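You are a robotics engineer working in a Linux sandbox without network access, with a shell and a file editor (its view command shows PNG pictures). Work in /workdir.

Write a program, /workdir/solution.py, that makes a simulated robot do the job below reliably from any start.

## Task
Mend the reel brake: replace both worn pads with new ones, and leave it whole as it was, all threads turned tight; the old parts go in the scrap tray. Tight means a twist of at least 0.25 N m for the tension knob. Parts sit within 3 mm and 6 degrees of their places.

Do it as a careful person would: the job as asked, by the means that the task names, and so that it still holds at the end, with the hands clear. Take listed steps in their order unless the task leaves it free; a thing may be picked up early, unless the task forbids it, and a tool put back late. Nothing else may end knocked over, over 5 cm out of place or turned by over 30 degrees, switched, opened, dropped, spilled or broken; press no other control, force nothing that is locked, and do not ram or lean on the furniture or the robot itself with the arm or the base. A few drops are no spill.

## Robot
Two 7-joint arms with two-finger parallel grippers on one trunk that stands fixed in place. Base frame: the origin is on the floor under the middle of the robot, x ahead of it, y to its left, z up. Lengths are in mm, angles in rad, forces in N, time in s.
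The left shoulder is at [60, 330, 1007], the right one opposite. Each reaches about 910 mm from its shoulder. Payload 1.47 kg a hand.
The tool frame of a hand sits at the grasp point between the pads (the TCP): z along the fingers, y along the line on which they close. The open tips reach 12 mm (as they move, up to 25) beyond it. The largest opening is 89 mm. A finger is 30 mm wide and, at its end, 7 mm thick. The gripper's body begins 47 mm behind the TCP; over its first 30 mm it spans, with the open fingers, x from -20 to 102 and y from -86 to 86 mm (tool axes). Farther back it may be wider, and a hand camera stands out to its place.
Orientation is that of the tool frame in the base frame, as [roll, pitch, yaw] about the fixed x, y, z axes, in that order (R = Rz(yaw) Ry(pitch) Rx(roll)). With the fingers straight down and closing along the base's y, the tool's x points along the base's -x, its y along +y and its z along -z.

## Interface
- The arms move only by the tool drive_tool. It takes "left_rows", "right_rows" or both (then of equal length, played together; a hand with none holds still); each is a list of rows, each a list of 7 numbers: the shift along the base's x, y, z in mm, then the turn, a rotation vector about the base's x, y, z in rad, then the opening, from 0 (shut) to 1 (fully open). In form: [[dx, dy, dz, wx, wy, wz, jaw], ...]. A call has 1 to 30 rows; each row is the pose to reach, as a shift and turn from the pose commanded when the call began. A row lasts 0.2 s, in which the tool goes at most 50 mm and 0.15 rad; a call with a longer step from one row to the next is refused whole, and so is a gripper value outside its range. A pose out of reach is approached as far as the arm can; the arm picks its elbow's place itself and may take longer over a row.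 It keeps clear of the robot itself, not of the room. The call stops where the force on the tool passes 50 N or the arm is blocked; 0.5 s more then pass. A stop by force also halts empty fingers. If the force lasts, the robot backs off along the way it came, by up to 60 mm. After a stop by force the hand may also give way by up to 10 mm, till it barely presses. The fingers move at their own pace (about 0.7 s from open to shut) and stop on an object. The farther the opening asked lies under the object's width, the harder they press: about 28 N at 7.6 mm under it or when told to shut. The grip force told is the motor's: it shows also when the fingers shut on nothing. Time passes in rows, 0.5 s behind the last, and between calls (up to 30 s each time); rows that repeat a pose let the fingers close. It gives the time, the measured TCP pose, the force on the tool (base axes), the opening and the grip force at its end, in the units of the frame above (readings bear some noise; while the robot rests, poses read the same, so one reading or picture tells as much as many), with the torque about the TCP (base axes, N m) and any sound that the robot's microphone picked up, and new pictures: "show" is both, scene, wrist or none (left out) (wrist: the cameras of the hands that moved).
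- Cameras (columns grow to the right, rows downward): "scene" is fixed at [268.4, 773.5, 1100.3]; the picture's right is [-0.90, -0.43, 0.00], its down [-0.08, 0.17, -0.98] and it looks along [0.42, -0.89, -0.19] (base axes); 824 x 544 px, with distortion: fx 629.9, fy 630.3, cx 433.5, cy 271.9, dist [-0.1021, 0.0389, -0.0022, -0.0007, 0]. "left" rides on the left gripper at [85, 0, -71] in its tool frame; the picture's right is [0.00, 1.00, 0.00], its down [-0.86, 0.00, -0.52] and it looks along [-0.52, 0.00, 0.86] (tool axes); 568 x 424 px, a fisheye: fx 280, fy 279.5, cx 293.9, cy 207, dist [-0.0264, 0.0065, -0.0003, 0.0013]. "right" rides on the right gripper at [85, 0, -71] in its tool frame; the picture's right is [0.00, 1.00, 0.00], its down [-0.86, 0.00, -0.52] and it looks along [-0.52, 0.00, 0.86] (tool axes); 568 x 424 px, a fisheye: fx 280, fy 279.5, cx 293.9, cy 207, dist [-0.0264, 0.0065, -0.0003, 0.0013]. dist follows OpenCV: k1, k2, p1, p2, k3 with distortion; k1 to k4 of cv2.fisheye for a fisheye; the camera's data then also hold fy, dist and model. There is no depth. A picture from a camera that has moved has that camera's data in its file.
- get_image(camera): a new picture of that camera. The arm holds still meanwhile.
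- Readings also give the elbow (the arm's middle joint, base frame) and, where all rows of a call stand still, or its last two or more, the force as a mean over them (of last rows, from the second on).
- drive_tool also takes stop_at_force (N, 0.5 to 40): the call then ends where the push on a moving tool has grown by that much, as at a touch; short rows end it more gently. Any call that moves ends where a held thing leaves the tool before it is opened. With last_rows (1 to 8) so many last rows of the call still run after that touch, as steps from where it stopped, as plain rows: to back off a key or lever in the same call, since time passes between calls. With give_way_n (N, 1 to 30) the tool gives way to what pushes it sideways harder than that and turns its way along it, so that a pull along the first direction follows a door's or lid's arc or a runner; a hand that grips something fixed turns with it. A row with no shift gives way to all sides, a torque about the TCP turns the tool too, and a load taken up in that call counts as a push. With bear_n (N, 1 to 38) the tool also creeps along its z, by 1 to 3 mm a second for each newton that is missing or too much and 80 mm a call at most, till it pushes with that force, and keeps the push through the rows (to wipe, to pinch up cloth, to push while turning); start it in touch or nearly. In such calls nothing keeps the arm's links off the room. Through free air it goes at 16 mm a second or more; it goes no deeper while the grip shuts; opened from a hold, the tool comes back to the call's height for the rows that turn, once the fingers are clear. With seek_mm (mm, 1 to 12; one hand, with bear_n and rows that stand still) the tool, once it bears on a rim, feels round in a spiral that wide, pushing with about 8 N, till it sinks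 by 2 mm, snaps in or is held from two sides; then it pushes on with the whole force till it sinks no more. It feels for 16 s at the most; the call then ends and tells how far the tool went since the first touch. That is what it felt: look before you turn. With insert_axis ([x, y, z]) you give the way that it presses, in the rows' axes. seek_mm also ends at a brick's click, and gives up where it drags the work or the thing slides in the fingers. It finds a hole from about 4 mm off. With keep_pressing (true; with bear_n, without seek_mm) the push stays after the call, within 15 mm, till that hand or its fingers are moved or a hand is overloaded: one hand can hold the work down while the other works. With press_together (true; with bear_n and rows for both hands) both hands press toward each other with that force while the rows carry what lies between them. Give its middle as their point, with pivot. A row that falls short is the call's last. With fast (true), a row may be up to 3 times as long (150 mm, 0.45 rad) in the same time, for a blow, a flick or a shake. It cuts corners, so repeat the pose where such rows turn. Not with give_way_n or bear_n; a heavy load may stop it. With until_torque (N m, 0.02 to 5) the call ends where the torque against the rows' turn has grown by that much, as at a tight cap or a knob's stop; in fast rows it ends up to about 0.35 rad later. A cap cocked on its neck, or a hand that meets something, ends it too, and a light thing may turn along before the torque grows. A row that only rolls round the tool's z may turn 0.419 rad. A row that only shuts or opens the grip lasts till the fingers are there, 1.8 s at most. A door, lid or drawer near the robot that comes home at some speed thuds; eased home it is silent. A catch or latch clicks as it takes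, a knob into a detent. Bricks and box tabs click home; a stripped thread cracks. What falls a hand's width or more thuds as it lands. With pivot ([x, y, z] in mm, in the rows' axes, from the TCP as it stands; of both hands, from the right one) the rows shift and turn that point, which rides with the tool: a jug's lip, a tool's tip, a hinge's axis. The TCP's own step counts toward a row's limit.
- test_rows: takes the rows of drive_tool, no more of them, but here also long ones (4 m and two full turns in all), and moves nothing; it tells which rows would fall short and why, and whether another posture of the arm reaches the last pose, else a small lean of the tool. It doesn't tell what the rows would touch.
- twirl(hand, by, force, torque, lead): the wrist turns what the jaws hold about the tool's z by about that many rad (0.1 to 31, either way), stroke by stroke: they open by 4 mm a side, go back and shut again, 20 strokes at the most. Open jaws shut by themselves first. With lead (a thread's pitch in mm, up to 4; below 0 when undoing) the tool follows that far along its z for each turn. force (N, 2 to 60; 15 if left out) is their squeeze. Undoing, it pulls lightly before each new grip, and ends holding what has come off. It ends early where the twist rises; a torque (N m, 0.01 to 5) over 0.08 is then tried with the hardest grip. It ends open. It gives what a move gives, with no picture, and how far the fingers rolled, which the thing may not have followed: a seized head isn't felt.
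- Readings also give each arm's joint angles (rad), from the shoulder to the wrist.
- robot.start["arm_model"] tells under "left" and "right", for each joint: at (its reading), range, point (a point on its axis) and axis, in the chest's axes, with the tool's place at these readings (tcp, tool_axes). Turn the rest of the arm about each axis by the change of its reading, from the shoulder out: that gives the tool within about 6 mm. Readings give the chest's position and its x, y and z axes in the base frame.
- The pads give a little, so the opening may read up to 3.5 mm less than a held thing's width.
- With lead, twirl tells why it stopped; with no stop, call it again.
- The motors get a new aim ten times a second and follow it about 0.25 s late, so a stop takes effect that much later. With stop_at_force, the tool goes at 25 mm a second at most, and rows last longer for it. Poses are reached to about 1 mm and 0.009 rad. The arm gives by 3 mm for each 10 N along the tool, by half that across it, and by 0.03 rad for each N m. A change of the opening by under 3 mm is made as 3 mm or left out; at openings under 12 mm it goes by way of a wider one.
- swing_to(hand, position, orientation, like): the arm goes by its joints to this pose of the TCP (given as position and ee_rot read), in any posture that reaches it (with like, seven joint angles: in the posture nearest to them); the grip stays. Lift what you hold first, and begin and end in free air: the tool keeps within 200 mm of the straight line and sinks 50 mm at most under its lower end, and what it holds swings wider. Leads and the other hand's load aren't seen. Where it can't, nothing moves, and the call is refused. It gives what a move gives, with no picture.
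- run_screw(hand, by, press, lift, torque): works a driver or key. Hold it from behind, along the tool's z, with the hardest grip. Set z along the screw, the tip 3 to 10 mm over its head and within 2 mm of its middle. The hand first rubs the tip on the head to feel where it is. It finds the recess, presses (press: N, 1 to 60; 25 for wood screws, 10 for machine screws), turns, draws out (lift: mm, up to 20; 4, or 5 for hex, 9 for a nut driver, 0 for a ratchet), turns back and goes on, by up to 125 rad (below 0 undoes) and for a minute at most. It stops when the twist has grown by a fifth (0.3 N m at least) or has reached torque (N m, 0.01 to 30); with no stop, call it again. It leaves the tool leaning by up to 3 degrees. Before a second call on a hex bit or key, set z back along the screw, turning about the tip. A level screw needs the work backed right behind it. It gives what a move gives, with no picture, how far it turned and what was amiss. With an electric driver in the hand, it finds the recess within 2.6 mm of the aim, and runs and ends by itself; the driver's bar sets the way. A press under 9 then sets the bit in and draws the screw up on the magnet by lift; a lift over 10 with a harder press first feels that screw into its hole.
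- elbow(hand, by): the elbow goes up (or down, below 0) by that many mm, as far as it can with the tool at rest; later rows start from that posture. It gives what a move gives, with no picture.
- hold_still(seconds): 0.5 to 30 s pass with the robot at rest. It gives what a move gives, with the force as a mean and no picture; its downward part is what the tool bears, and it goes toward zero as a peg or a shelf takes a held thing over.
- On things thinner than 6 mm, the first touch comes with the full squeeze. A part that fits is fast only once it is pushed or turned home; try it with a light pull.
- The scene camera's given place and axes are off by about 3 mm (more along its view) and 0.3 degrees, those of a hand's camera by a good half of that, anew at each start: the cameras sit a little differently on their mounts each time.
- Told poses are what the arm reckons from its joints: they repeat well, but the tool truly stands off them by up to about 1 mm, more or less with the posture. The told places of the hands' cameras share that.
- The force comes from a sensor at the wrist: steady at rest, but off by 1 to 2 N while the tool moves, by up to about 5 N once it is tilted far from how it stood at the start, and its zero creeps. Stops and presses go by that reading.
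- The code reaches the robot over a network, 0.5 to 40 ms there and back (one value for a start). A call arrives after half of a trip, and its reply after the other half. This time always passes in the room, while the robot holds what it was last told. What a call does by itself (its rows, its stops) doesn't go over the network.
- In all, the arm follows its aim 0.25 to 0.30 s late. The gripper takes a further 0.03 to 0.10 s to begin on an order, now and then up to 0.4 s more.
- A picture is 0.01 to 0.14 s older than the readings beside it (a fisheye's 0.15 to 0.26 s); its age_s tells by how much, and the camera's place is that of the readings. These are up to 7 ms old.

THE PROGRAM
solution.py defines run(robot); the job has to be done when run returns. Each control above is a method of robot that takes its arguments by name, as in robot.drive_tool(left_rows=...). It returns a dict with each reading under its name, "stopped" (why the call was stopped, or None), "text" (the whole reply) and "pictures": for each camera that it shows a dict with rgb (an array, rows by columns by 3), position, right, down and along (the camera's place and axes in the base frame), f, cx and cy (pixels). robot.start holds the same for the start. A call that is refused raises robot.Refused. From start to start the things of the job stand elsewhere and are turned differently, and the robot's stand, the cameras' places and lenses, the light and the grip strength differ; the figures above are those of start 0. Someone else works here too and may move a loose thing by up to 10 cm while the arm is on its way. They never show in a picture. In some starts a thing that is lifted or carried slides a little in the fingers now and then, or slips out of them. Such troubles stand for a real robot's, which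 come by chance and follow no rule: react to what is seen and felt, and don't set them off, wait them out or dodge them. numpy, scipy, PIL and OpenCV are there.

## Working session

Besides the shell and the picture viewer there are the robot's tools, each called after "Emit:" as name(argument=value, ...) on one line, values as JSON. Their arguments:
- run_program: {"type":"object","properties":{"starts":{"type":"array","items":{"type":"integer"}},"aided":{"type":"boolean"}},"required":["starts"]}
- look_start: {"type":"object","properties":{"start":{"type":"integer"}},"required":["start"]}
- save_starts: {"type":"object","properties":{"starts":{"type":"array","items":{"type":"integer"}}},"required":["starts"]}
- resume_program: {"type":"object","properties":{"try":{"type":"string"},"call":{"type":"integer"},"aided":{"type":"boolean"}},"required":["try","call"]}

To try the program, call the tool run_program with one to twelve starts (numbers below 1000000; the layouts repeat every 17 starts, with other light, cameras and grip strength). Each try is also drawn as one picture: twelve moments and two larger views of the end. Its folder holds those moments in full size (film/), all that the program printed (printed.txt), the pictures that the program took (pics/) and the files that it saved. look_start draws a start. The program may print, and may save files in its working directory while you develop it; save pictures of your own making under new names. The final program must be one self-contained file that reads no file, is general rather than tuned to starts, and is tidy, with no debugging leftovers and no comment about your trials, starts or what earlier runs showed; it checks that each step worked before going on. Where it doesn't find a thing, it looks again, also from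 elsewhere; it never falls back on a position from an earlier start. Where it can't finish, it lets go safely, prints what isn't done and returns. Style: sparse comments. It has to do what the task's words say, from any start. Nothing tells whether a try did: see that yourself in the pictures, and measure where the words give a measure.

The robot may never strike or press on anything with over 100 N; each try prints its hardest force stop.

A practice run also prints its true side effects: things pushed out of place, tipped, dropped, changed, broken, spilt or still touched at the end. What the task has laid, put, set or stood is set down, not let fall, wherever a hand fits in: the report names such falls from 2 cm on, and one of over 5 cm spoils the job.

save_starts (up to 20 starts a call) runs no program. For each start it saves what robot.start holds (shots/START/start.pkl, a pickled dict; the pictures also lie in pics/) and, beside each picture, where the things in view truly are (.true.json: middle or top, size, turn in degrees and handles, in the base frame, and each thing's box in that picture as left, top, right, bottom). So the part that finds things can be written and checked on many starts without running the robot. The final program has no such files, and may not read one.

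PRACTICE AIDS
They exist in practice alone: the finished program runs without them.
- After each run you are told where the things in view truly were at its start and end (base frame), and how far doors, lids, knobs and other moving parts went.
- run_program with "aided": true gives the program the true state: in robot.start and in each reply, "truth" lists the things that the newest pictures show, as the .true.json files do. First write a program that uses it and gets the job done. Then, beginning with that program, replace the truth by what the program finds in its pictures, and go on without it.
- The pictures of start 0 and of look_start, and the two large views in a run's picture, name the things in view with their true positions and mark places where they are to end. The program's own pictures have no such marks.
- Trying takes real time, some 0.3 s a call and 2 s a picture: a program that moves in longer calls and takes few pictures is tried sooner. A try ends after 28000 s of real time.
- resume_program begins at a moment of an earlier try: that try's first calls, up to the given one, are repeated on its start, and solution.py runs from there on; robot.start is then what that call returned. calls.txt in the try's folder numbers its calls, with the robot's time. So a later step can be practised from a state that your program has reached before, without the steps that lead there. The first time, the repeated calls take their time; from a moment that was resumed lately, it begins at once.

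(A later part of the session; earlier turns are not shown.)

View /workdir/pics/z.png

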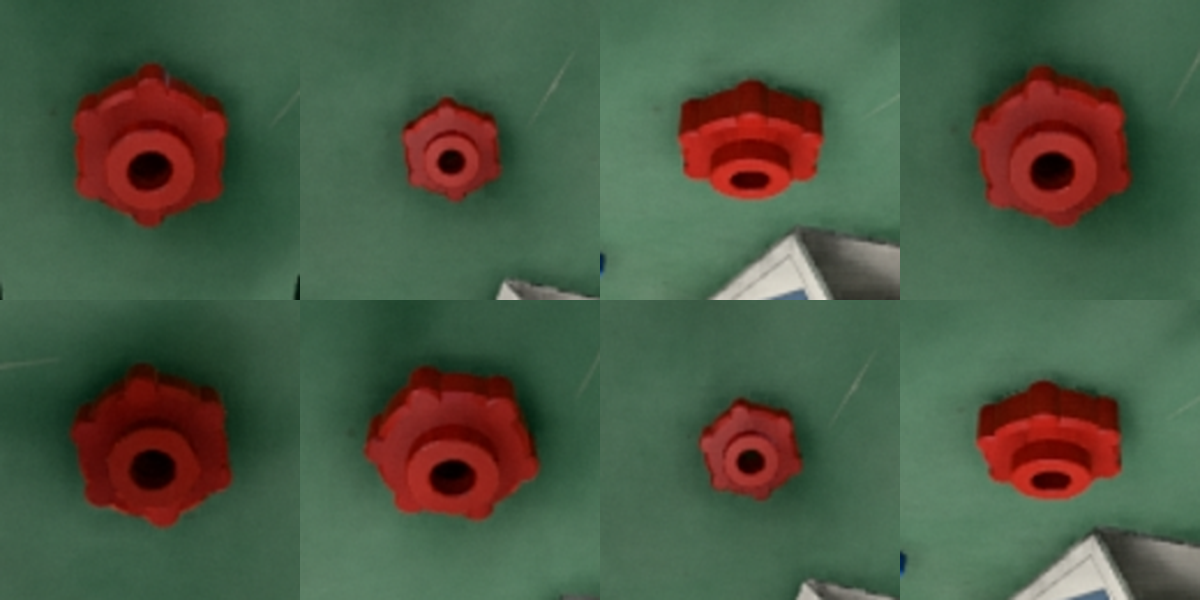

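```bash
cd /workdir && cat mk.sh && wc -l src/*.py && cat src/a_vision.py
```

```text
#!/bin/bash
# usage: mk.sh [harness files...]
cd /workdir/src; cat a_vision.py b_job.py "$@" > ../solution.py; cat a_vision.py b_job.py > ../dev/full.py; python -m py_compile ../solution.py
  415 src/a_vision.py
  704 src/b_job.py
   34 src/h_bind.py
   16 src/h_drop.py
   35 src/h_elbow.py
   81 src/h_log.py
 1285 total
"""Mend the reel brake: strip the spindle, scrap the worn pads, rebuild with the new ones."""
from collections import namedtuple
from contextlib import suppress
from itertools import islice, product

import cv2
import numpy as np
from scipy.spatial.transform import Rotation as Rot

Kind = namedtuple('Kind', 'name width height hole bevel colour')
Slab = namedtuple('Slab', 'half height taper bevel colour')
# The part's centre in the tool frame, the tilt that levels it, and whether it can go on the spindle so.
Grip = namedtuple('Grip', 'centre level exact')

KNOB = Kind('tension knob', 43.8, 22, 8.05, 3.7, 'red')
COLLAR = Kind('spring collar', 38, 9, 8.8, 1.3, 'steel')
SPRING = Kind('coil spring', 28, 32, 0, 2.5, 'yellow')
PLATE = Kind('pressure plate', 50, 10, 8.8, 1.3, 'yellow')
DISC = Kind('brake disc', 50, 14, 8.8, 1.3, 'steel')
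WORN_PAD = Kind('worn pad', 56, 6, 8.8, 0.4, 'dark')
NEW_PAD = Kind('new pad', 56, 6, 8.8, 0.4, 'cork')
STACK = (WORN_PAD, DISC, WORN_PAD, PLATE, SPRING, COLLAR, KNOB)
BASE = Slab((59.65, 59.65, 0), 11.9, 0, 2.3, 'blue')
TRAY = Slab((85, 60, 0), 30, 6, 1, 'warm')

BENCH = 740.0
TRAY_FLOOR, REST_TOP, FLANGE, SPINDLE_TOP = BENCH + 4, BENCH + 12, BENCH + 58, BENCH + 157.6
KNOB_HOME = FLANGE + sum(kind.height for kind in STACK) - KNOB.height / 2
THREAD, PITCH = 10.5, 1.75
LOBE = np.pi / 3
STROKE = 4 * LOBE
TIGHT = 0.45
TILT = 0.63  # leaning by this much, the gripper's body passes the spindle
SKEWS = np.radians([50, 65, 80, 35, 95, 110, 125, 25])  # the hand's heading against the arm's, best first
STANCES = [(np.radians(skew), tilt) for skew, tilt in
           ((50, TILT), (60, 0), (180, 0), (300, 0), (90, TILT), (25, TILT))]
FULL_OPENING, SPARE = 89, 16
GOOD_FIT = 0.4
ATTEMPTS = 10

# Ranges of log(red / green), log(blue / green) and log(green), taken against the bench.
COLOURS = {
    'bench': ((-0.3, -0.2, -0.9), (0.12, 0.14, 0.5)),
    'blue': ((-9, 0.45, -9), (0.2, 9, 9)),
    'red': ((0.9, -0.4, -9), (9, 0.6, 9)),
    'yellow': ((0.25, -9, -1.2), (0.9, -0.55, 9)),
    'warm': ((0.3, -9, -0.8), (0.95, 0.05, 9)),
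    'cork': ((0.35, -0.75, -0.6), (0.9, 0, 9)),
    'steel': ((0.14, 0.05, -0.6), (0.48, 0.45, 0.75)),
    'dark': ((0.2, -0.4, -9), (0.75, 0.4, -0.4)),
}

UP = np.array([0.0, 0.0, 1.0])
CELL = 2
GRID = np.moveaxis(np.mgrid[200:1100:CELL, -700:800:CELL], 0, -1).astype(float)


class Mishap(Exception):
    """A step went wrong and may be tried again."""


# ---------------------------------------------------------------- geometry

def unit(vectors):
    return vectors / (np.linalg.norm(vectors, axis=-1, keepdims=True) + 1e-12)


def apart(a, b):
    return np.linalg.norm(a[..., :2] - b[..., :2], axis=-1)


def nearest(angle, wanted, period):
    return angle + period * np.round((wanted - angle) / period)


def heading(angle):
    return np.stack([np.cos(angle), np.sin(angle), 0 * angle], -1)


def attitude(yaw_tilt):
    """The tool's turn: fingers down, then swung forward by the tilt along the yaw's heading."""
    return Rot.from_euler('ZY', np.multiply(yaw_tilt, [1, -1])) * Rot.from_rotvec([0, np.pi, 0])


def part_turn(pose):
    """A part's pose is its centre, its lean about x and y, and its spin."""
    return Rot.from_rotvec([*pose[3:5], 0]) * Rot.from_rotvec(UP * pose[5])


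def on_bench(points, place):
    return Rot.from_rotvec(UP * place[2]).apply(points) + [*place[:2], BENCH]


def box(low, high):
    return np.array(list(product(*np.linspace(low, high, 7).T)))


def drum(radius, low, high):
    rim = heading(np.arange(24) * np.pi / 12)
    return np.concatenate([r * rim + z * UP for r, z in product((radius, radius / 2), (low, high))])


def finger_tip(opening):
    return np.sqrt(54.7 ** 2 - (opening / 2 - 9.4) ** 2) - 30


def fingers(opening):
    y, z = opening / 2, finger_tip(opening)
    links = (box((-15, y, z - 18), (15, y + 7.5, z)), box((-15, y, z - 48), (15, y + 13, z - 18)),
             box((-20, y - 10, -60), (20, y + 42, z - 48)))
    return [link * [1, side, 1] for link in links for side in (1, -1)]


def hand(opening):
    camera, palm = box((20, -25, -105), (102, 25, -47)), box((-20, -60, -77), (40, 60, -47))
    return np.concatenate([*fingers(opening), camera, palm, drum(65, -190, -77), drum(120, -310, -190)])


def cells(points):
    index = np.rint((points[..., :2] - GRID[0, 0]) / CELL).astype(int)
    return np.clip(index, 0, np.subtract(GRID.shape[:2], 1))


def stamp(image, solid, value):
    cv2.fillConvexPoly(image, cv2.convexHull(np.int32(cells(solid)[:, ::-1])), float(value))


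def disc(radius):
    return cv2.getStructuringElement(cv2.MORPH_ELLIPSE, (2 * round(radius / CELL) + 1,) * 2)


def clearance(relief, pose, points):
    placed = attitude(pose[3:]).apply(points) + pose[:3]
    return np.min(placed[:, 2] - relief[tuple(cells(placed).T)])


def spaced(poses, step, turn):
    """The line through tool poses (x, y, z, yaw, tilt) in short steps, without its first point."""
    line = []
    for a, b in zip(poses[:-1], poses[1:]):
        count = max(np.linalg.norm((b - a)[:3]) / step, np.linalg.norm((b - a)[3:]) / turn, 1)
        line.extend(np.linspace(a, b, int(np.ceil(count)) + 1)[1:])
    return np.array(line)


# ---------------------------------------------------------------- seeing

class View:
    """A hand camera's picture; `clear` marks the pixels that nothing known covers."""

    def __init__(self, picture, mount):
        self.picture = picture
        self.remount(mount)
        red, green, blue = cv2.split(cv2.GaussianBlur(np.float32(picture['rgb']), (0, 0), 0.7))
        self.contrast = cv2.merge([(red + green + blue) / 3, 1.5 * (red - green), blue - green])
        tint = np.log(cv2.merge([(red + 8) / (green + 8), (blue + 8) / (green + 8), green + 8]))
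        bench = (tint[..., :2] < -0.1).all(-1) & (green > np.maximum(red * 1.1, 40))
        self.tint = tint - (np.median(tint[bench], axis=0) if bench.any() else 0)
        self.clear = np.zeros(red.shape, np.uint8)
        cv2.circle(self.clear, (int(picture['cx']), int(picture['cy'])), int(picture['f']), 1, -1)
        self.clear[:4] = self.clear[345:] = 0

    def remount(self, mount):
        """Correct the camera's told place by a shift (mm) and a turn (mrad) in its own axes."""
        axes = np.array([self.picture[name] for name in ('right', 'down', 'along')])
        self.eye = self.picture['position'] + mount[:3] @ axes
        self.axes = Rot.from_rotvec(mount[3:] / 1000).as_matrix() @ axes

    def project(self, points):
        lens, rays = self.picture, (points - self.eye) @ self.axes.T
        radius = np.hypot(rays[..., 0], rays[..., 1]) + 1e-9
        angle = np.arctan2(radius, rays[..., 2])
        scale = angle * np.polyval([*lens['dist'][::-1], 1], angle ** 2) / radius
        return rays[..., :2] * scale[..., None] * [lens['f'], lens['fy']] + [lens['cx'], lens['cy']]

    def hide(self, solids):
        for solid in solids:
            hull = cv2.convexHull(np.int32(self.project(solid).clip(-2000, 2000).round()))
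            cv2.fillConvexPoly(self.clear, hull, 0)
            cv2.polylines(self.clear, [hull], True, 0, 5)
        return self

    def shows(self, colour, points):
        """For a 2-D array of points: 1 where the colour shows, -1 where another does, 0 if hidden."""
        low, high = COLOURS[colour]
        inside = np.float32(((self.tint > low) & (self.tint < high)).all(-1))
        return sample((2 * inside - 1) * self.clear, self.project(points))

    def edges(self, points, tangents, reach):
        """The strongest edge across each outline point: its pixel, normal, weight and visibility."""
        pixels = self.project(points)
        normals = unit((self.project(points + 0.1 * tangents) - pixels)[:, ::-1] * [1, -1])
        steps = np.arange(-reach - 1, reach + 1.1, 0.5)
        profile = sample(self.contrast, pixels[:, None] + steps[:, None] * normals[:, None])
        slope = np.linalg.norm(profile[:, 2:] - profile[:, :-2], axis=-1)
        best = np.argmax((slope * np.exp(-0.5 * (steps[1:-1] / reach) ** 2))[:, 1:-1], 1) + 1
        before, peak, after = (slope[np.arange(len(best)), best + i] for i in (-1, 0, 1))
        bend = np.minimum(before - 2 * peak + after, -1e-3)
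        shift = steps[best + 1] + 0.25 * np.clip((before - after) / bend, -2, 2)
        weight = np.minimum(1, peak / 12) * (peak > np.maximum(0.98 * np.maximum(before, after), 4))
        return pixels + shift[:, None] * normals, normals, weight, sample(self.clear, pixels[None])[0] > 0


def sample(image, pixels):
    return cv2.remap(image, np.float32(pixels), None, cv2.INTER_LINEAR)


def plans(views, colour, height):
    level = np.dstack([GRID, np.full(GRID.shape[:2], height)])
    return np.array([view.shows(colour, level) for view in views])


def plan(views, colour, height, unseen=0):
    """A map of the plane at this height, from 1 where all views show the colour to -1 where none does."""
    layers = plans(views, colour, height)
    return np.where(layers.any(0), layers.sum(0) / np.maximum(abs(layers).sum(0), 1), np.float32(unseen))


def match(evidence, radius, half=(0, 0), yaw=0.0):
    """How well a disc or rounded rectangle stands out from its surroundings, at each cell; 1 at best."""
    margin = (min(half) + radius) / 2 + 2
    size = int((np.hypot(*half) + radius + margin) / CELL)
    x, y = np.mgrid[-size:size + 1, -size:size + 1] * CELL
    along, across = x * np.cos(yaw) + y * np.sin(yaw), y * np.cos(yaw) - x * np.sin(yaw)
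    outside = np.hypot(np.maximum(abs(along) - half[0], 0), np.maximum(abs(across) - half[1], 0)) - radius
    body, band = outside < 0, (outside > 2) & (outside < margin)
    kernel = np.float32(body / body.sum() - band / band.sum()) / 2
    return cv2.filter2D(evidence, -1, kernel, borderType=cv2.BORDER_CONSTANT)


def peaks(score, least, spacing):
    score = score.copy()
    while score.max() > least:
        place = GRID[np.unravel_index(score.argmax(), score.shape)]
        yield place
        score[apart(GRID, place) < spacing] = least


def grazed(core, along, out, side, radius, eye):
    """The line that shows on a rounded edge between a wall and a top or bottom, and which of these face the eye."""
    ray = eye - core
    wall, cap = (out * ray).sum(1) > 0, side * ray[:, 2] > 0
    normal = unit(np.cross(along, ray))
    normal *= np.sign((normal * (out + side * UP)).sum(1))[:, None]
    return core + radius * np.where((wall & cap)[:, None], out, normal), wall, cap


def slab_outline(slab, place, eye):
    turn = Rot.from_rotvec(UP * place[2])
    eye = turn.inv().apply(eye - [*place[:2], BENCH])
    out = heading(np.repeat(np.arange(4), 17) * np.pi / 2)
    along = np.cross(UP, out)
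    core = (out + along * np.tile(np.linspace(-0.83, 0.83, 17), 4)[:, None]) * slab.half - out * slab.bevel
    facing = unit(out * slab.height - UP * slab.taper)
    lines = []
    for edge, side in ((core + slab.bevel * UP - slab.taper * out, -1), (core + (slab.height - slab.bevel) * UP, 1)):
        points, wall, cap = grazed(edge, along, facing, side, slab.bevel, eye)
        lines.append((on_bench(points, place), turn.apply(along), wall ^ cap))
    return joined(lines)


def part_outline(kind, pose, eye):
    turn = part_turn(pose)
    eye = turn.inv().apply(eye - pose[:3])
    angles = np.arange(72) * np.pi / 36
    radius, ends = np.full(72, kind.width / 2), [kind.height / 2, -kind.height / 2]
    if kind is KNOB:
        off = (angles + LOBE / 2) % LOBE - LOBE / 2
        lobes = 20.8 * np.cos(off) + np.sqrt(np.maximum(4.2 ** 2 - (20.8 * np.sin(off)) ** 2, 0))
        radius, ends[1] = np.maximum(radius, lobes), -3.8
    rim, spokes = (radius - kind.bevel)[:, None] * heading(angles), heading(angles[::3])
    along = unit(np.roll(rim, -1, 0) - np.roll(rim, 1, 0))
    ring = kind not in (KNOB, SPRING)
    lines = []
    for z, side in zip(ends, (1, -1)):
        lift = UP * (z - side * kind.bevel)
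        points, wall, cap = grazed(rim + lift, along, np.cross(along, UP), side, kind.bevel, eye)
        lines.append((points, along, wall | cap if ring else wall ^ cap))
        if ring:
            core = (kind.hole + kind.bevel) * spokes + lift
            points, _, cap = grazed(core, np.cross(UP, spokes), -spokes, side, kind.bevel, eye)
            lines.append((points, np.cross(UP, spokes), cap))
    if kind is KNOB:
        lines.append((kind.hole * spokes + 10.6 * UP, np.cross(UP, spokes), np.full(24, eye[2] > 11)))
    else:
        heights = np.arange(ends[1] + 1.5, ends[0] - 1)[:, None] * UP
        distance = np.hypot(*eye[:2])
        for side in (1, -1):
            angle = np.arctan2(eye[1], eye[0]) + side * np.arccos(min(1, kind.width / 2 / distance))
            lines.append((kind.width / 2 * heading(angle) + heights, 0 * heights + UP,
                          np.full(len(heights), distance > kind.width)))
    points, tangents, shown = joined(lines)
    return turn.apply(points) + pose[:3], turn.apply(tangents), shown


def joined(lines):
    return [np.concatenate(column) for column in zip(*lines)]


def fit(views, outline, guess, doubt, reaches=(10, 6, 3, 2, 2)):
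    """Lay outline(state, view) on the views' edges; gives the state and the share of it that fits."""
    state, doubt = np.array(guess, float), np.array(doubt, float)
    for reach in reaches:
        found, total = [], 0
        for view in views:
            points, tangents, shown = outline(state, view)
            pixels, normals, weight, clear = view.edges(points, tangents, reach)
            use = shown & clear
            found.append((view, use, pixels[use], normals[use], weight[use]))
            total += max(use.sum(), shown.sum() / 2)

        def misfit(trial):
            return np.concatenate([((view.project(outline(trial, view)[0][use]) - pixels) * normals).sum(1)
                                   for view, use, pixels, normals, _ in found])

        weight, error = np.concatenate([edge[-1] for edge in found]), misfit(state)
        slopes = np.array([(misfit(state + nudge) - error) * 1e4 for nudge in np.diag(doubt / 1e4)])
        step = np.zeros(len(state))
        for _ in range(5):
            pull = slopes * weight / (reach ** 2 / 4 + 4 * (error + step @ slopes) ** 2)
            step = -np.linalg.solve(pull @ slopes.T + np.eye(len(state)), pull @ error + (state - guess) / doubt)
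        state = state + step * doubt
    return state, np.sum(weight * (abs(error + step @ slopes) < 1.4)) / total


def fit_part(views, kind, guess, doubt):
    spins = (0, LOBE / 3, -LOBE / 3) if kind is KNOB else (0,)
    fits = [fit(views, lambda pose, view: part_outline(kind, pose, view.eye), guess + np.eye(6)[5] * spin,
                [*doubt, 0.2 if kind is KNOB else 1e-3]) for spin in spins]
    return max(fits, key=lambda result: result[1])


def find_slab(views, slab, bonus=0.0):
    """The place (x, y, yaw) of the base or the tray, or None."""
    evidence = np.minimum(*(plan(views, slab.colour, BENCH + z) for z in (-slab.taper, slab.height)))
    yaws = np.radians(np.arange(-90, 90, 6))
    scores = [match(evidence, 4, np.subtract(slab.half[:2], 4), yaw) + bonus for yaw in yaws]
    best = np.argmax([score.max() for score in scores])
    for place in peaks(scores[best], 0.5, 0):
        return fit(views, lambda state, view: slab_outline(slab, state, view.eye),
                   [*place, yaws[best]], [6, 6, 0.06], (6, 4, 3, 2))[0]
    return None


def find_brake(views):
    return find_slab(views, BASE, 0.3 * match(plan(views, KNOB.colour, KNOB_HOME + 6), KNOB.width / 2) - 0.1)


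def likeness(views, kind, height):
    """A map of how well a part with its centre at this height would fit the colours seen."""
    return np.minimum(*(match(plan(views, kind.colour, height + end * kind.height, -1), kind.width / 2)
                        for end in (-0.5, 0.5)))


def find_pads(views):
    height = REST_TOP + NEW_PAD.height / 2
    places = peaks(likeness(views, NEW_PAD, height), 0.45, NEW_PAD.width)
    return [np.r_[place, height] for place in islice(places, 2)]


def find_pose(views, kind, near):
    """The pose of a part that may lie any way up near this place, or None."""
    fits = []
    for lean, floor in [(0, BENCH), (0, REST_TOP), *product((0.25, 0.55, 0.9, 1.25, np.pi / 2), [BENCH])]:
        height = floor + (kind.width * np.sin(lean) + kind.height * np.cos(lean)) / 2
        for place in islice(peaks(likeness(views, kind, height) * (apart(GRID, near) < 45), 0.15, 0), 1):
            for angle in np.arange(12 if lean else 1) * np.pi / 6:
                guess = np.r_[place, height, lean * heading(angle)]
                fits.append(fit_part(views, kind, guess, [4, 4, 3, 0.15, 0.15]))
    pose, quality = max(fits, key=lambda result: result[1], default=(None, 0))
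    if quality < GOOD_FIT:
        return None
    if np.hypot(*pose[3:5]) < 0.09:
        pose[3:5] = 0
        for floor in (REST_TOP, TRAY_FLOOR, BENCH):
            if abs(pose[2] - kind.height / 2 - floor) < 2:
                pose[2] = floor + kind.height / 2
    return pose


def map_bench(views, known):
    """Maps of the distance from the bench's edge and of the height of what stands at its back."""
    free = np.uint8((plans(views, 'bench', BENCH) > 0).any(0))
    for solid in known:
        stamp(free, solid, 1)
    free = cv2.morphologyEx(cv2.morphologyEx(free, cv2.MORPH_CLOSE, disc(6)), cv2.MORPH_OPEN, disc(10))
    _, labels, sizes, _ = cv2.connectedComponentsWithStats(free)
    top = np.zeros_like(free)
    stamp(top, GRID[labels == 1 + sizes[1:, cv2.CC_STAT_AREA].argmax()], 1)
    taken = cv2.morphologyEx(top & (1 - free), cv2.MORPH_OPEN, disc(30))
    return distances(top), np.float32(BENCH + np.minimum(3 * CELL * taken.cumsum(0), 280))


def distances(mask):
    return CELL * cv2.distanceTransform(np.uint8(mask), cv2.DIST_L2, 5)


def calibrate(views, base):
    """The camera's mounting error, the base's place and the fit's quality, from views round the whole brake."""
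    def outline(state, view):
        view.remount(state[:6])
        shift = state[10:].reshape(-1, 3)[views.index(view)]
        points, tangents, shown = slab_outline(BASE, state[6:9], view.eye)
        rays = unit((view.eye - points)[:, :2])
        toward = state[6:8] - points[:, :2]
        behind = ((toward * rays).sum(1) > 0) & (abs((toward[:, ::-1] * rays) @ [1, -1]) < 34)
        knob = part_outline(KNOB, np.r_[state[6:8], KNOB_HOME, 0, 0, state[9]], view.eye)
        points, tangents, shown = joined([(points, tangents, shown & ~behind), knob])
        return points + shift, tangents, shown

    knob, _ = fit_part(views, KNOB, np.r_[base[:2], KNOB_HOME, 0, 0, 0], [5, 5, 2, 1e-3, 1e-3])
    guess = np.r_[np.zeros(6), knob[:2], base[2], knob[5], np.zeros(3 * len(views))]
    doubt = np.r_[[1.5] * 3, [2] * 3, 10, 10, 0.05, 0.1, [0.3] * 3 * len(views)]
    state, quality = fit(views, outline, guess, doubt, (8, 5, 3, 2, 2))
    return state[:6], state[6:9], quality
```

```bash
cd /workdir && cat -n src/b_job.py | sed -n 1,480p
```

```text
     1	
     2	
     3	# ---------------------------------------------------------------- parts and grips
     4	
     5	class Part:
     6	    """`place` is spindle, near spindle (maybe on it), hand, bench, tray, loose (anywhere else) or lost."""
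     7	
     8	    def __init__(self, kind, centre, place):
     9	        self.kind, self.pose, self.place = kind, np.r_[centre, 0, 0, 0], place
    10	
    11	    def shape(self):
    12	        return drum(self.kind.width / 2 + 3 * (self.kind is KNOB), -self.kind.height / 2, self.kind.height / 2)
    13	
    14	    def solid(self):
    15	        return part_turn(self.pose).apply(self.shape()) + self.pose[:3]
    16	
    17	
    18	def make_grip(kind, tilt, bite, ahead=2, lean=0.0, exact=False):
    19	    """The grip with the fingers' lowest corner `bite` under the part's centre and `ahead` short of it."""
    20	    side = np.sign(tilt)
    21	    centre = [15 * side, 0, finger_tip(kind.width)] + attitude([0, tilt]).inv().apply([ahead * side, 0, bite])
    22	    return Grip(centre, tilt + lean, exact)
    23	
    24	
    25	def spindle_grip(kind, raised):
    26	    overhang = raised and kind in (WORN_PAD, NEW_PAD)
    27	    return make_grip(kind, 0 if kind is KNOB else TILT, kind.height / 2 + (1.6 if overhang else -1.9), exact=True)
    28	
    29	
    30	def tool_pose(centre, grip, yaw, tilt):
    31	    return np.r_[centre[:3] - attitude([yaw, tilt]).apply(grip.centre), yaw, tilt]
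    32	
    33	
    34	def rescue_grips(part, arm):
    35	    """Ways to take a part that leans, lies on its side or is hemmed in, so that it can be set down level."""
    36	    kind, axis = part.kind, part_turn(part.pose).apply(UP)
    37	    lean, toward = np.arccos(min(axis[2], 1)), np.arctan2(axis[1], axis[0])
    38	    if lean == 0:
    39	        sides, deepest = [(arm.skewed(part.pose, skew), 0) for skew in SKEWS], kind.height / 2 - 1.9
    40	    else:
    41	        leans = [lean] if kind is KNOB else [lean, lean - np.pi]
    42	        middle = arm.skewed(part.pose, np.pi)
    43	        sides = [(nearest(toward + np.pi * (way < 0), middle, 2 * np.pi), way * angle)
    44	                 for way, angle in product((1, -1), leans)]
    45	        deepest = min(part.pose[2] - BENCH - 1.9, 13)
    46	    closed = hand(kind.width)
    47	    bites = [deepest, *(bite for bite in (8, 4, 2) if bite < deepest)]
    48	    for bite, tilt, ahead, (yaw, lean) in product(bites, (0, 0.3, -0.3, TILT, -TILT, -0.95), (10, 2, -5), sides):
    49	        grip = make_grip(kind, tilt, bite, ahead, lean)
    50	        cover = bite - max(ahead * np.tan(abs(tilt)), -ahead / np.tan(abs(tilt) + 1e-9) * (tilt != 0))
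    51	        lowest = attitude([0, grip.level]).apply(closed - grip.centre)[:, 2].min()
    52	        if cover > -0.5 and -0.97 < grip.level < TILT + 0.02 and lowest > -kind.height / 2 - 2:
    53	            yield tool_pose(part.pose, grip, yaw, tilt), grip
    54	
    55	
    56	# ---------------------------------------------------------------- one arm
    57	
    58	class Arm:
    59	    """`pose` is the wanted (x, y, z, yaw, tilt), its yaw unwrapped; `aim` is what the robot has as commanded."""
    60	
    61	    def __init__(self, robot, side):
    62	        self.robot, self.side = robot, side
    63	        self.sign = 1 if side == 'left' else -1
    64	        self.shoulder = np.array([60.0, 330.0 * self.sign, 1007.0])
    65	        self.home = np.array([505.0, 25.0 + 345.0 * self.sign, 1040.0])
    66	        self.mount, self.spindle = np.zeros(6), None
    67	        self.jaw, self.load, self.grip = FULL_OPENING, None, None
    68	        self.read(robot.start)
    69	        forward = self.turn.apply([-1, 0, 0])
    70	        wound = self.skewed(self.position, np.pi - robot.start[side + '_joint angles'][6])
    71	        self.pose = np.r_[self.position, nearest(np.arctan2(forward[1], forward[0]), wound, 2 * np.pi), 0]
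    72	        self.aim = self.position, self.turn
    73	        self.views = [self.view(robot.start)]
    74	
    75	    def read(self, reply):
    76	        self.position = np.array(reply[self.side + '_position'])
    77	        self.turn = Rot.from_euler('xyz', reply[self.side + '_ee_rot'])
    78	        self.twist = reply[self.side + '_moment'][2]
    79	        self.opening = reply[self.side + '_opening']
    80	        self.joints = np.array(reply[self.side + '_joint angles'])
    81	
    82	    def skewed(self, point, skew):
    83	        x, y = point[:2] - self.shoulder[:2]
    84	        return np.arctan2(y, x) - self.sign * skew
    85	
    86	    def carried(self):
    87	        if not self.load:
    88	            return []
    89	        return [attitude([0, self.grip.level]).inv().apply(self.load.shape()) + self.grip.centre]
    90	
    91	    def body(self, opening=None):
    92	        return np.concatenate([hand(opening or self.opening), *self.carried()])
    93	
    94	    def holds(self):
    95	        return -3.6 < self.opening - self.load.kind.width < (8 if self.load.kind is KNOB else 1.6)
    96	
    97	    def view(self, reply):
    98	        solids = [self.turn.apply(solid) + self.position for solid in fingers(self.opening) + self.carried()]
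    99	        return View(reply['pictures'][self.side], self.mount).hide(solids)
   100	
   101	    def look(self):
   102	        self.rest()
   103	        return self.view(self.robot.get_image(camera=self.side))
   104	
   105	    def rows(self, poses):
   106	        turns = (attitude(poses[:, 3:]) * self.aim[1].inv()).as_rotvec()
   107	        for before, turn in zip(turns, turns[1:]):
   108	            if np.linalg.norm(turn - before) > np.pi:
   109	                turn -= 2 * np.pi * unit(turn)
   110	        rows = np.c_[poses[:, :3] - self.aim[0], turns, np.full(len(poses), self.jaw / FULL_OPENING)]
   111	        return {self.side + '_rows': rows.tolist()}
   112	
   113	    def reaches(self, path):
   114	        picks = np.unique(np.linspace(0, len(path) - 1, 24).astype(int))
   115	        return 'short' not in self.robot.test_rows(**self.rows(path[picks]))['text']
   116	
   117	    def play(self, poses, **limits):
   118	        """Drive through the poses; True if one of the limits ended the move."""
   119	        reply = self.robot.drive_tool(**self.rows(poses), **limits)
   120	        self.read(reply)
   121	        stopped = reply['stopped'] or ''
   122	        if stopped:
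   123	            line = spaced([self.pose, *poses], 0.1, 0.004)
   124	            turned = (attitude(line[:, 3:]) * self.turn.inv()).magnitude()
   125	            poses = line[[np.argmin(np.hypot(np.linalg.norm(line[:, :3] - self.position, axis=1), 60 * turned))]]
   126	        self.pose = poses[-1].copy()
   127	        self.aim = self.pose[:3].copy(), attitude(self.pose[3:])
   128	        if 'measured' in stopped:
   129	            self.aim = self.position, self.turn
   130	        if self.load and not self.holds():
   131	            raise Mishap('it slipped out of the fingers')
   132	        if stopped and 'asked' not in stopped:
   133	            raise Mishap(stopped)
   134	        return bool(stopped)
   135	
   136	    def follow(self, path, turn=0.13, **limits):
   137	        poses = spaced([self.pose, *path], 30 if self.load else 45, turn)
   138	        turned = np.abs(poses[-1, 3:] - self.pose[3:]).sum()
   139	        calls = max(len(poses) / 30, turned / 2.2 if turn < 0.15 else 0)
   140	        return any(self.play(rows, **limits) for rows in np.array_split(poses, int(np.ceil(calls))))
   141	
   142	    def shift(self, z=0.0, yaw=0.0, **options):
   143	        return self.follow([self.pose + [0, 0, z, yaw, 0]], **options)
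   144	
   145	    def rest(self):
   146	        self.read(self.robot.hold_still(seconds=0.5))
   147	
   148	    def settle(self):
   149	        if np.linalg.norm(self.position - self.pose[:3]) > 2:
   150	            self.rest()
   151	        if np.linalg.norm(self.position - self.pose[:3]) > 0.8:
   152	            self.aim = self.position, self.turn
   153	            self.shift()
   154	
   155	    def swivel(self, angles):
   156	        """How far the elbow leans outward, and the turn of the joints that adds to it with the tool at rest."""
   157	        model, turn, shift, lines = self.robot.start['arm_model'][self.side], Rot.identity(), np.zeros(3), []
   158	        for axis, point, angle in zip(model['axis'], model['point'], angles - model['at']):
   159	            axis, point = turn.apply(axis), turn.apply(point) + shift
   160	            step = Rot.from_rotvec(axis * angle)
   161	            turn, shift = step * turn, step.apply(shift - point) + point
   162	            lines.append((axis, point))
   163	        axes, points = np.transpose(lines, (1, 0, 2))
   164	        bend, line = points[3] - points[0], unit(points[5] - points[0])
   165	        aside = unit(np.cross(UP, line))
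   166	        idle = np.linalg.svd(np.c_[axes, np.cross(points, axes)].T)[2][-1]
   167	        outward = np.cross(bend, line) @ (idle[:3] @ np.cross(axes[:3], points[3] - points[:3]))
   168	        return self.sign * np.arctan2(bend @ aside, bend @ np.cross(line, aside)), self.sign * np.sign(outward) * idle
   169	
   170	    def tuck(self, wanted):
   171	        angles = self.joints.copy()
   172	        for _ in range(100):
   173	            lean, idle = self.swivel(angles)
   174	            angles += 0.03 * np.sign(wanted - lean) * idle
   175	        self.read(self.robot.swing_to(hand=self.side, position=self.pose[:3].tolist(), like=angles.tolist(),
   176	                                      orientation=attitude(self.pose[3:]).as_euler('xyz').tolist()))
   177	
   178	    def open(self, width):
   179	        self.load, self.jaw = None, min(width, FULL_OPENING)
   180	        self.shift()
   181	
   182	    def shut(self, part, grip):
   183	        self.jaw = 0
   184	        self.shift()
   185	        self.load, self.grip, part.place = part, grip, 'hand'
   186	        if not self.holds():
   187	            self.load, part.place = None, 'lost'
   188	            raise Mishap('the fingers did not shut on it')
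   189	
   190	
   191	# ---------------------------------------------------------------- the job
   192	
   193	class Job:
   194	    def __init__(self, robot):
   195	        self.robot = robot
   196	        self.left, self.right = self.arms = Arm(robot, 'left'), Arm(robot, 'right')
   197	        self.arm = self.left
   198	        self.parts, self.fixtures, self.tray = [], [], None
   199	        self.inland, self.backdrop = None, np.full(GRID.shape[:2], BENCH, np.float32)
   200	        self.wall, self.attempt = -np.inf, 0
   201	        self.to_do = ['find the brake, the new pads and the tray']
   202	
   203	    # What stands where
   204	
   205	    def things(self, skip):
   206	        return [part.solid() for part in self.parts if part is not skip and part.place not in ('hand', 'lost')]
   207	
   208	    def column(self):
   209	        shapes = drum(24, BENCH, FLANGE), drum(8, FLANGE, SPINDLE_TOP)
   210	        return [shape + [*self.arm.spindle, 0] for shape in shapes]
   211	
   212	    def tray_solids(self):
   213	        x, y, _ = TRAY.half
   214	        walls = box((x - 7, -y, 0), (x, y, TRAY.height)), box((-x, y - 7, 0), (x, y, TRAY.height))
   215	        floor = box((-x, -y, 0), (x, y, TRAY_FLOOR - BENCH))
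   216	        return [on_bench(solid * [side, side, 1], self.tray) for solid in (floor, *walls) for side in (1, -1)]
   217	
   218	    def solids(self, skip=None):
   219	        return self.fixtures + self.column() + self.tray_solids() + self.things(skip) if self.parts else []
   220	
   221	    def relief(self, margin, skip=None):
   222	        """The height of everything on the bench, widened by the margin."""
   223	        heights = np.full_like(self.backdrop, BENCH)
   224	        for solid in sorted(self.solids(skip), key=lambda solid: solid[:, 2].max()):
   225	            stamp(heights, solid, solid[:, 2].max())
   226	        return cv2.dilate(np.maximum(heights, self.backdrop), disc(margin))
   227	
   228	    def seat(self, part):
   229	        """Where the part's centre lies once it is dropped over the spindle."""
   230	        under = sum(other.kind.height for other in self.parts if other.place == 'spindle' and other is not part)
   231	        return np.r_[self.arm.spindle, FLANGE + under + part.kind.height / 2 + THREAD * (part.kind is KNOB)]
   232	
   233	    def place_of(self, part):
   234	        offset = Rot.from_rotvec(-UP * self.tray[2]).apply([*(part.pose[:2] - self.tray[:2]), 0])
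   235	        if (abs(offset) < np.subtract(TRAY.half, (24, 24, -1))).all() and part.pose[2] < BENCH + TRAY.height:
   236	            return 'tray'
   237	        standing = not part.pose[3:5].any() and part.pose[2] < TRAY_FLOOR + part.kind.height / 2 + 1
   238	        return 'bench' if standing and apart(part.pose, self.arm.spindle) > 90 else 'loose'
   239	
   240	    # Getting about
   241	
   242	    def route(self, goal):
   243	        """A path from straight over the hand to straight over the goal, no higher than it has to be."""
   244	        start, body = self.arm.pose, self.arm.body()
   245	        corners = [start, goal]
   246	        if abs(goal[3] - start[3]) > 1.6:
   247	            corners[1:1] = [np.r_[(start + share * (goal - start))[:3], end[3], 0]
   248	                            for share, end in ((0.25, start), (0.75, goal))]
   249	        path = np.r_[[start], spaced(corners, 20, 0.125)]
   250	        ceiling = np.maximum(self.relief(24), BENCH + 30) + (20 if self.arm.load else 12)
   251	        need = np.array([max(pose[2] - clearance(ceiling, pose, body), min(start[2], goal[2])) for pose in path])
   252	        need[[0, -1]] = np.maximum(need[[0, -1]], [start[2], goal[2]])
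   253	        steps = np.diff(path[:, [0, 1, 3, 4]], axis=0, prepend=path[:1, [0, 1, 3, 4]]) * [1, 1, 60, 60]
   254	        along = np.linalg.norm(steps, axis=1).cumsum()
   255	        path[:, 2] = (need - 1.5 * abs(along[:, None] - along)).max(1)
   256	        path[-1, 2] = need[-1]
   257	        return path
   258	
   259	    def rise(self):
   260	        """Lift the hand clear; False if something holds it back."""
   261	        return not all(self.arm.follow(self.route(self.arm.pose)[:1], stop_at_force=14) for _ in range(3))
   262	
   263	    def travel(self, goal):
   264	        path = self.route(goal)
   265	        if path[0, 2] > self.arm.pose[2] + 1:
   266	            self.arm.follow(path[:1])
   267	        self.arm.follow(path[1:])
   268	
   269	    def in_reach(self, goal):
   270	        path, body = np.r_[self.route(goal), [goal]], self.arm.body()
   271	        rightmost = min(attitude(pose[3:]).apply(body)[:, 1].min() + pose[1] for pose in path[len(path) // 2:])
   272	        return rightmost > self.wall and self.arm.reaches(path)
   273	
   274	    def choose(self, options):
   275	        """The first (pose, grip) that the arm can get to, or None."""
   276	        return next((option for option in islice(options, 30) if self.in_reach(option[0])), None)
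   277	
   278	    def roomy(self, options, body, part):
   279	        """The options in which the body touches nothing but the part, those with most room first."""
   280	        options = list(options)
   281	        for margin in (12, 6, 2):
   282	            relief = self.relief(margin, part)
   283	            clear = [clearance(relief, pose, body) > -0.5 for pose, _ in options]
   284	            yield from (option for option, free in zip(options, clear) if free)
   285	            options = [option for option, free in zip(options, clear) if not free]
   286	
   287	    def skews(self):
   288	        return np.roll(SKEWS, -(self.attempt // 2))
   289	
   290	    def go_home(self, skew=1.0):
   291	        self.travel(np.r_[self.arm.home, self.arm.skewed(self.arm.home, skew), 0.15])
   292	
   293	    def use(self, arm):
   294	        if arm is not self.arm:
   295	            self.go_home()
   296	            self.arm = arm
   297	
   298	    def arms_for(self, part, point):
   299	        usual = self.right if part.kind is WORN_PAD else self.left
   300	        if part.kind is KNOB:
   301	            usual = min(self.arms, key=lambda arm: apart(arm.shoulder, arm.spindle))
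   302	        return sorted(self.arms, key=lambda arm: apart(arm.shoulder, point) - 180 * (arm is usual))
   303	
   304	    def circle(self, point, count):
   305	        """Views of what lies under the point, from different sides."""
   306	        views = []
   307	        for skew, tilt in STANCES:
   308	            yaw = self.arm.skewed(point, skew)
   309	            pose = np.r_[point - 100 * tilt * heading(yaw), yaw, tilt]
   310	            if len(views) < count and self.in_reach(pose):
   311	                self.travel(pose)
   312	                views.append(self.arm.look())
   313	        return views
   314	
   315	    # Finding things
   316	
   317	    def survey(self):
   318	        for arm in self.arms:
   319	            arm.shift()
   320	            arm.shift(yaw=arm.skewed(arm.home, 1.0) - arm.pose[3], turn=0.4)
   321	        for skew in (1.0, 2.0, 3.0):
   322	            for self.arm in self.arms:
   323	                self.go_home(skew)
   324	                self.arm.views.append(self.arm.look())
   325	            views = self.left.views + self.right.views
   326	            base, self.tray, pads = find_brake(views), find_slab(views, TRAY), find_pads(views)
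   327	            if base is not None and self.tray is not None and len(pads) == 2:
   328	                break
   329	        else:
   330	            raise Mishap('not all of them are to be seen')
   331	        self.lay_out(base, pads)
   332	        for arm in sorted(self.arms, key=lambda arm: -apart(arm.shoulder, base)):
   333	            self.use(arm)
   334	            for _ in range(2):
   335	                views = self.circle(np.r_[base[:2], SPINDLE_TOP + 38], 4)
   336	                arm.mount, base, quality = calibrate(views, base)
   337	                if quality > 0.55:
   338	                    break
   339	            else:
   340	                raise Mishap('the brake could not be measured')
   341	            arm.spindle = base[:2]
   342	            arm.views += views
   343	            for view in arm.views:
   344	                view.remount(arm.mount)
   345	        self.lay_out(base, pads)
   346	        tray = find_slab(self.right.views, TRAY)
   347	        self.tray = self.tray if tray is None else tray
   348	
   349	    def lay_out(self, base, pads):
   350	        for arm in self.arms:
   351	            arm.spindle = base[:2] if arm.spindle is None else arm.spindle
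   352	        tops = FLANGE + np.cumsum([kind.height for kind in STACK])
   353	        self.parts = [Part(kind, [*base[:2], top - kind.height / 2], 'spindle') for kind, top in zip(STACK, tops)]
   354	        self.parts += [Part(NEW_PAD, pad, 'loose') for pad in pads]
   355	        rest = np.concatenate([drum(24, BENCH, REST_TOP) + [*pad[:2], 0] for pad in pads])
   356	        bolts = [drum(7, 0, BASE.height + 5) + [x, y, 0] for x, y in product((-47, 47), repeat=2)]
   357	        plate = box(np.negative(BASE.half), np.add(BASE.half, UP * BASE.height))
   358	        self.fixtures = [rest] + [on_bench(solid, base) for solid in (plate, *bolts)]
   359	        self.inland, self.backdrop = map_bench(self.left.views + self.right.views, self.solids())
   360	        self.wall = GRID[self.inland > 0][:, 1].min() + 15  # a wall runs along the bench's right end
   361	
   362	    def find_tray(self):
   363	        self.use(self.right)
   364	        views = []
   365	        for skew in (1.0, 2.0, 3.0):
   366	            self.go_home(skew)
   367	            views.append(self.arm.look().hide(self.column()))
   368	            tray = find_slab(views, TRAY)
   369	            if tray is not None:
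   370	                self.tray = tray
   371	                return
   372	        raise Mishap('the tray is not to be seen')
   373	
   374	    def cover(self, part):
   375	        """What could be mistaken for the part."""
   376	        return self.column() + self.things(part) + (self.tray_solids() if part.kind.colour in ('yellow', 'cork') else [])
   377	
   378	    def confirm(self, part):
   379	        """Look for the part, standing level, at or near its place; gives how far off it is."""
   380	        view, doubt = self.arm.look(), [5, 5, 0.3, 1e-3, 1e-3]
   381	        pose, quality = fit_part([view], part.kind, part.pose, doubt)
   382	        if quality < 0.6:
   383	            score = likeness([view.hide(self.cover(part))], part.kind, part.pose[2])
   384	            for place in islice(peaks(score * (apart(GRID, part.pose) < 130), 0.2, 0), 1):
   385	                other = fit_part([view], part.kind, np.r_[place, part.pose[2:]], doubt)
   386	                pose, quality = max((pose, quality), other, key=lambda result: result[1])
   387	        if quality < GOOD_FIT:
   388	            part.place = 'lost'
   389	            raise Mishap('it is not where it was')
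   390	        moved = apart(pose, part.pose)
   391	        part.pose[[0, 1, 5]] = pose[[0, 1, 5]]
   392	        return moved
   393	
   394	    def search(self, part):
   395	        first, second = self.arms_for(part, part.pose)
   396	        last, over = np.r_[part.pose[:2], 960], np.r_[first.spindle, 980]
   397	        stations = ((first, last, 1.0), (first, over, 2.5), (first, over, 4.5),
   398	                    (first, first.home, 1.0), (second, second.home, 1.0), (second, over, 1.0))
   399	        rejected = []
   400	        for arm, point, skew in stations:
   401	            self.use(arm)
   402	            yaw = arm.skewed(point, skew)
   403	            pose = np.r_[point - 30 * heading(yaw), yaw, 0]
   404	            if not self.in_reach(pose):
   405	                continue
   406	            self.travel(pose)
   407	            score = likeness([arm.look().hide(self.cover(part))], part.kind, BENCH + 4 + part.kind.height / 2)
   408	            score *= (self.inland > 0) * (self.backdrop == BENCH)
   409	            for place in islice(peaks(score - apart(GRID, last) / 3000, 0.2, 50), 3):
   410	                if all(apart(place, other) > 30 for other in rejected):
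   411	                    self.use(self.arms_for(part, place)[0])
   412	                    views = [view.hide(self.cover(part)) for view in self.circle(np.r_[place, BENCH + 110], 3)]
   413	                    pose = find_pose(views, part.kind, place) if views else None
   414	                    if pose is not None:
   415	                        part.pose = pose
   416	                        part.place = self.place_of(part)
   417	                        return
   418	                    rejected.append(place)
   419	        part.place, part.pose = 'near spindle', np.r_[self.seat(part), 0, 0, 0]
   420	        raise Mishap('it is nowhere to be seen')
   421	
   422	    # Taking and putting
   423	
   424	    def close_on(self, part, pose, grip):
   425	        self.travel(pose)
   426	        self.arm.settle()
   427	        if self.arm.follow([pose], stop_at_force=6) and self.arm.pose[2] > pose[2] + 2:
   428	            raise Mishap('something is in the way of the fingers')
   429	        self.arm.settle()
   430	        self.arm.shut(part, grip)
   431	
   432	    def pick_up(self, part, just_seen):
   433	        kind, chosen = part.kind, None
   434	        body, level = hand(kind.width + SPARE), not part.pose[3:5].any()
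   435	        usual = spindle_grip(kind, part.pose[2] > REST_TOP and apart(part.pose, self.arm.spindle) > 95)
   436	        for arm in self.arms_for(part, part.pose):
   437	            self.use(arm)
   438	            arm.open(kind.width + SPARE)
   439	            options = [(tool_pose(part.pose, usual, self.grip_yaw(part, skew), usual.level), usual)
   440	                       for skew in self.skews() if level]
   441	            chosen = (self.choose(self.roomy(options, body, part))
   442	                      or self.choose(self.roomy(rescue_grips(part, arm), body, part)))
   443	            if chosen:
   444	                break
   445	        else:
   446	            part.place = 'lost'
   447	            raise Mishap('the fingers cannot get at it')
   448	        pose, grip = chosen
   449	        if not just_seen:
   450	            self.travel(pose + [0, 0, 85, 0, 0])
   451	            if self.confirm(part) > 8:
   452	                raise Mishap('it has been moved')
   453	            yaw = nearest(part.pose[5], pose[3], LOBE) if kind is KNOB else pose[3]
   454	            pose = tool_pose(part.pose, grip, yaw, pose[4])
   455	        try:
   456	            self.close_on(part, pose, grip)
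   457	        except Mishap:
   458	            part.place = 'lost'
   459	            raise
   460	
   461	    def grip_yaw(self, part, skew):
   462	        if part.kind is KNOB:
   463	            return nearest(part.pose[5], self.arm.skewed(part.pose, skew + LOBE / 2), LOBE)
   464	        return self.arm.skewed(part.pose, skew)
   465	
   466	    def spindle_pose(self, centre, grip):
   467	        options = ((tool_pose(centre, grip, self.arm.skewed(centre, skew), grip.level), grip) for skew in self.skews())
   468	        chosen = self.choose(options)
   469	        if not chosen:
   470	            raise Mishap('the spindle is out of reach')
   471	        return chosen[0]
   472	
   473	    def take_off(self, part):
   474	        self.use(self.arms_for(part, self.arm.spindle)[0])
   475	        arm, grip = self.arm, spindle_grip(part.kind, True)
   476	        if part.kind is KNOB:
   477	            self.unscrew(part, grip)
   478	        else:
   479	            arm.open(part.kind.width + SPARE)
   480	            self.close_on(part, self.spindle_pose(self.seat(part), grip), grip)
```

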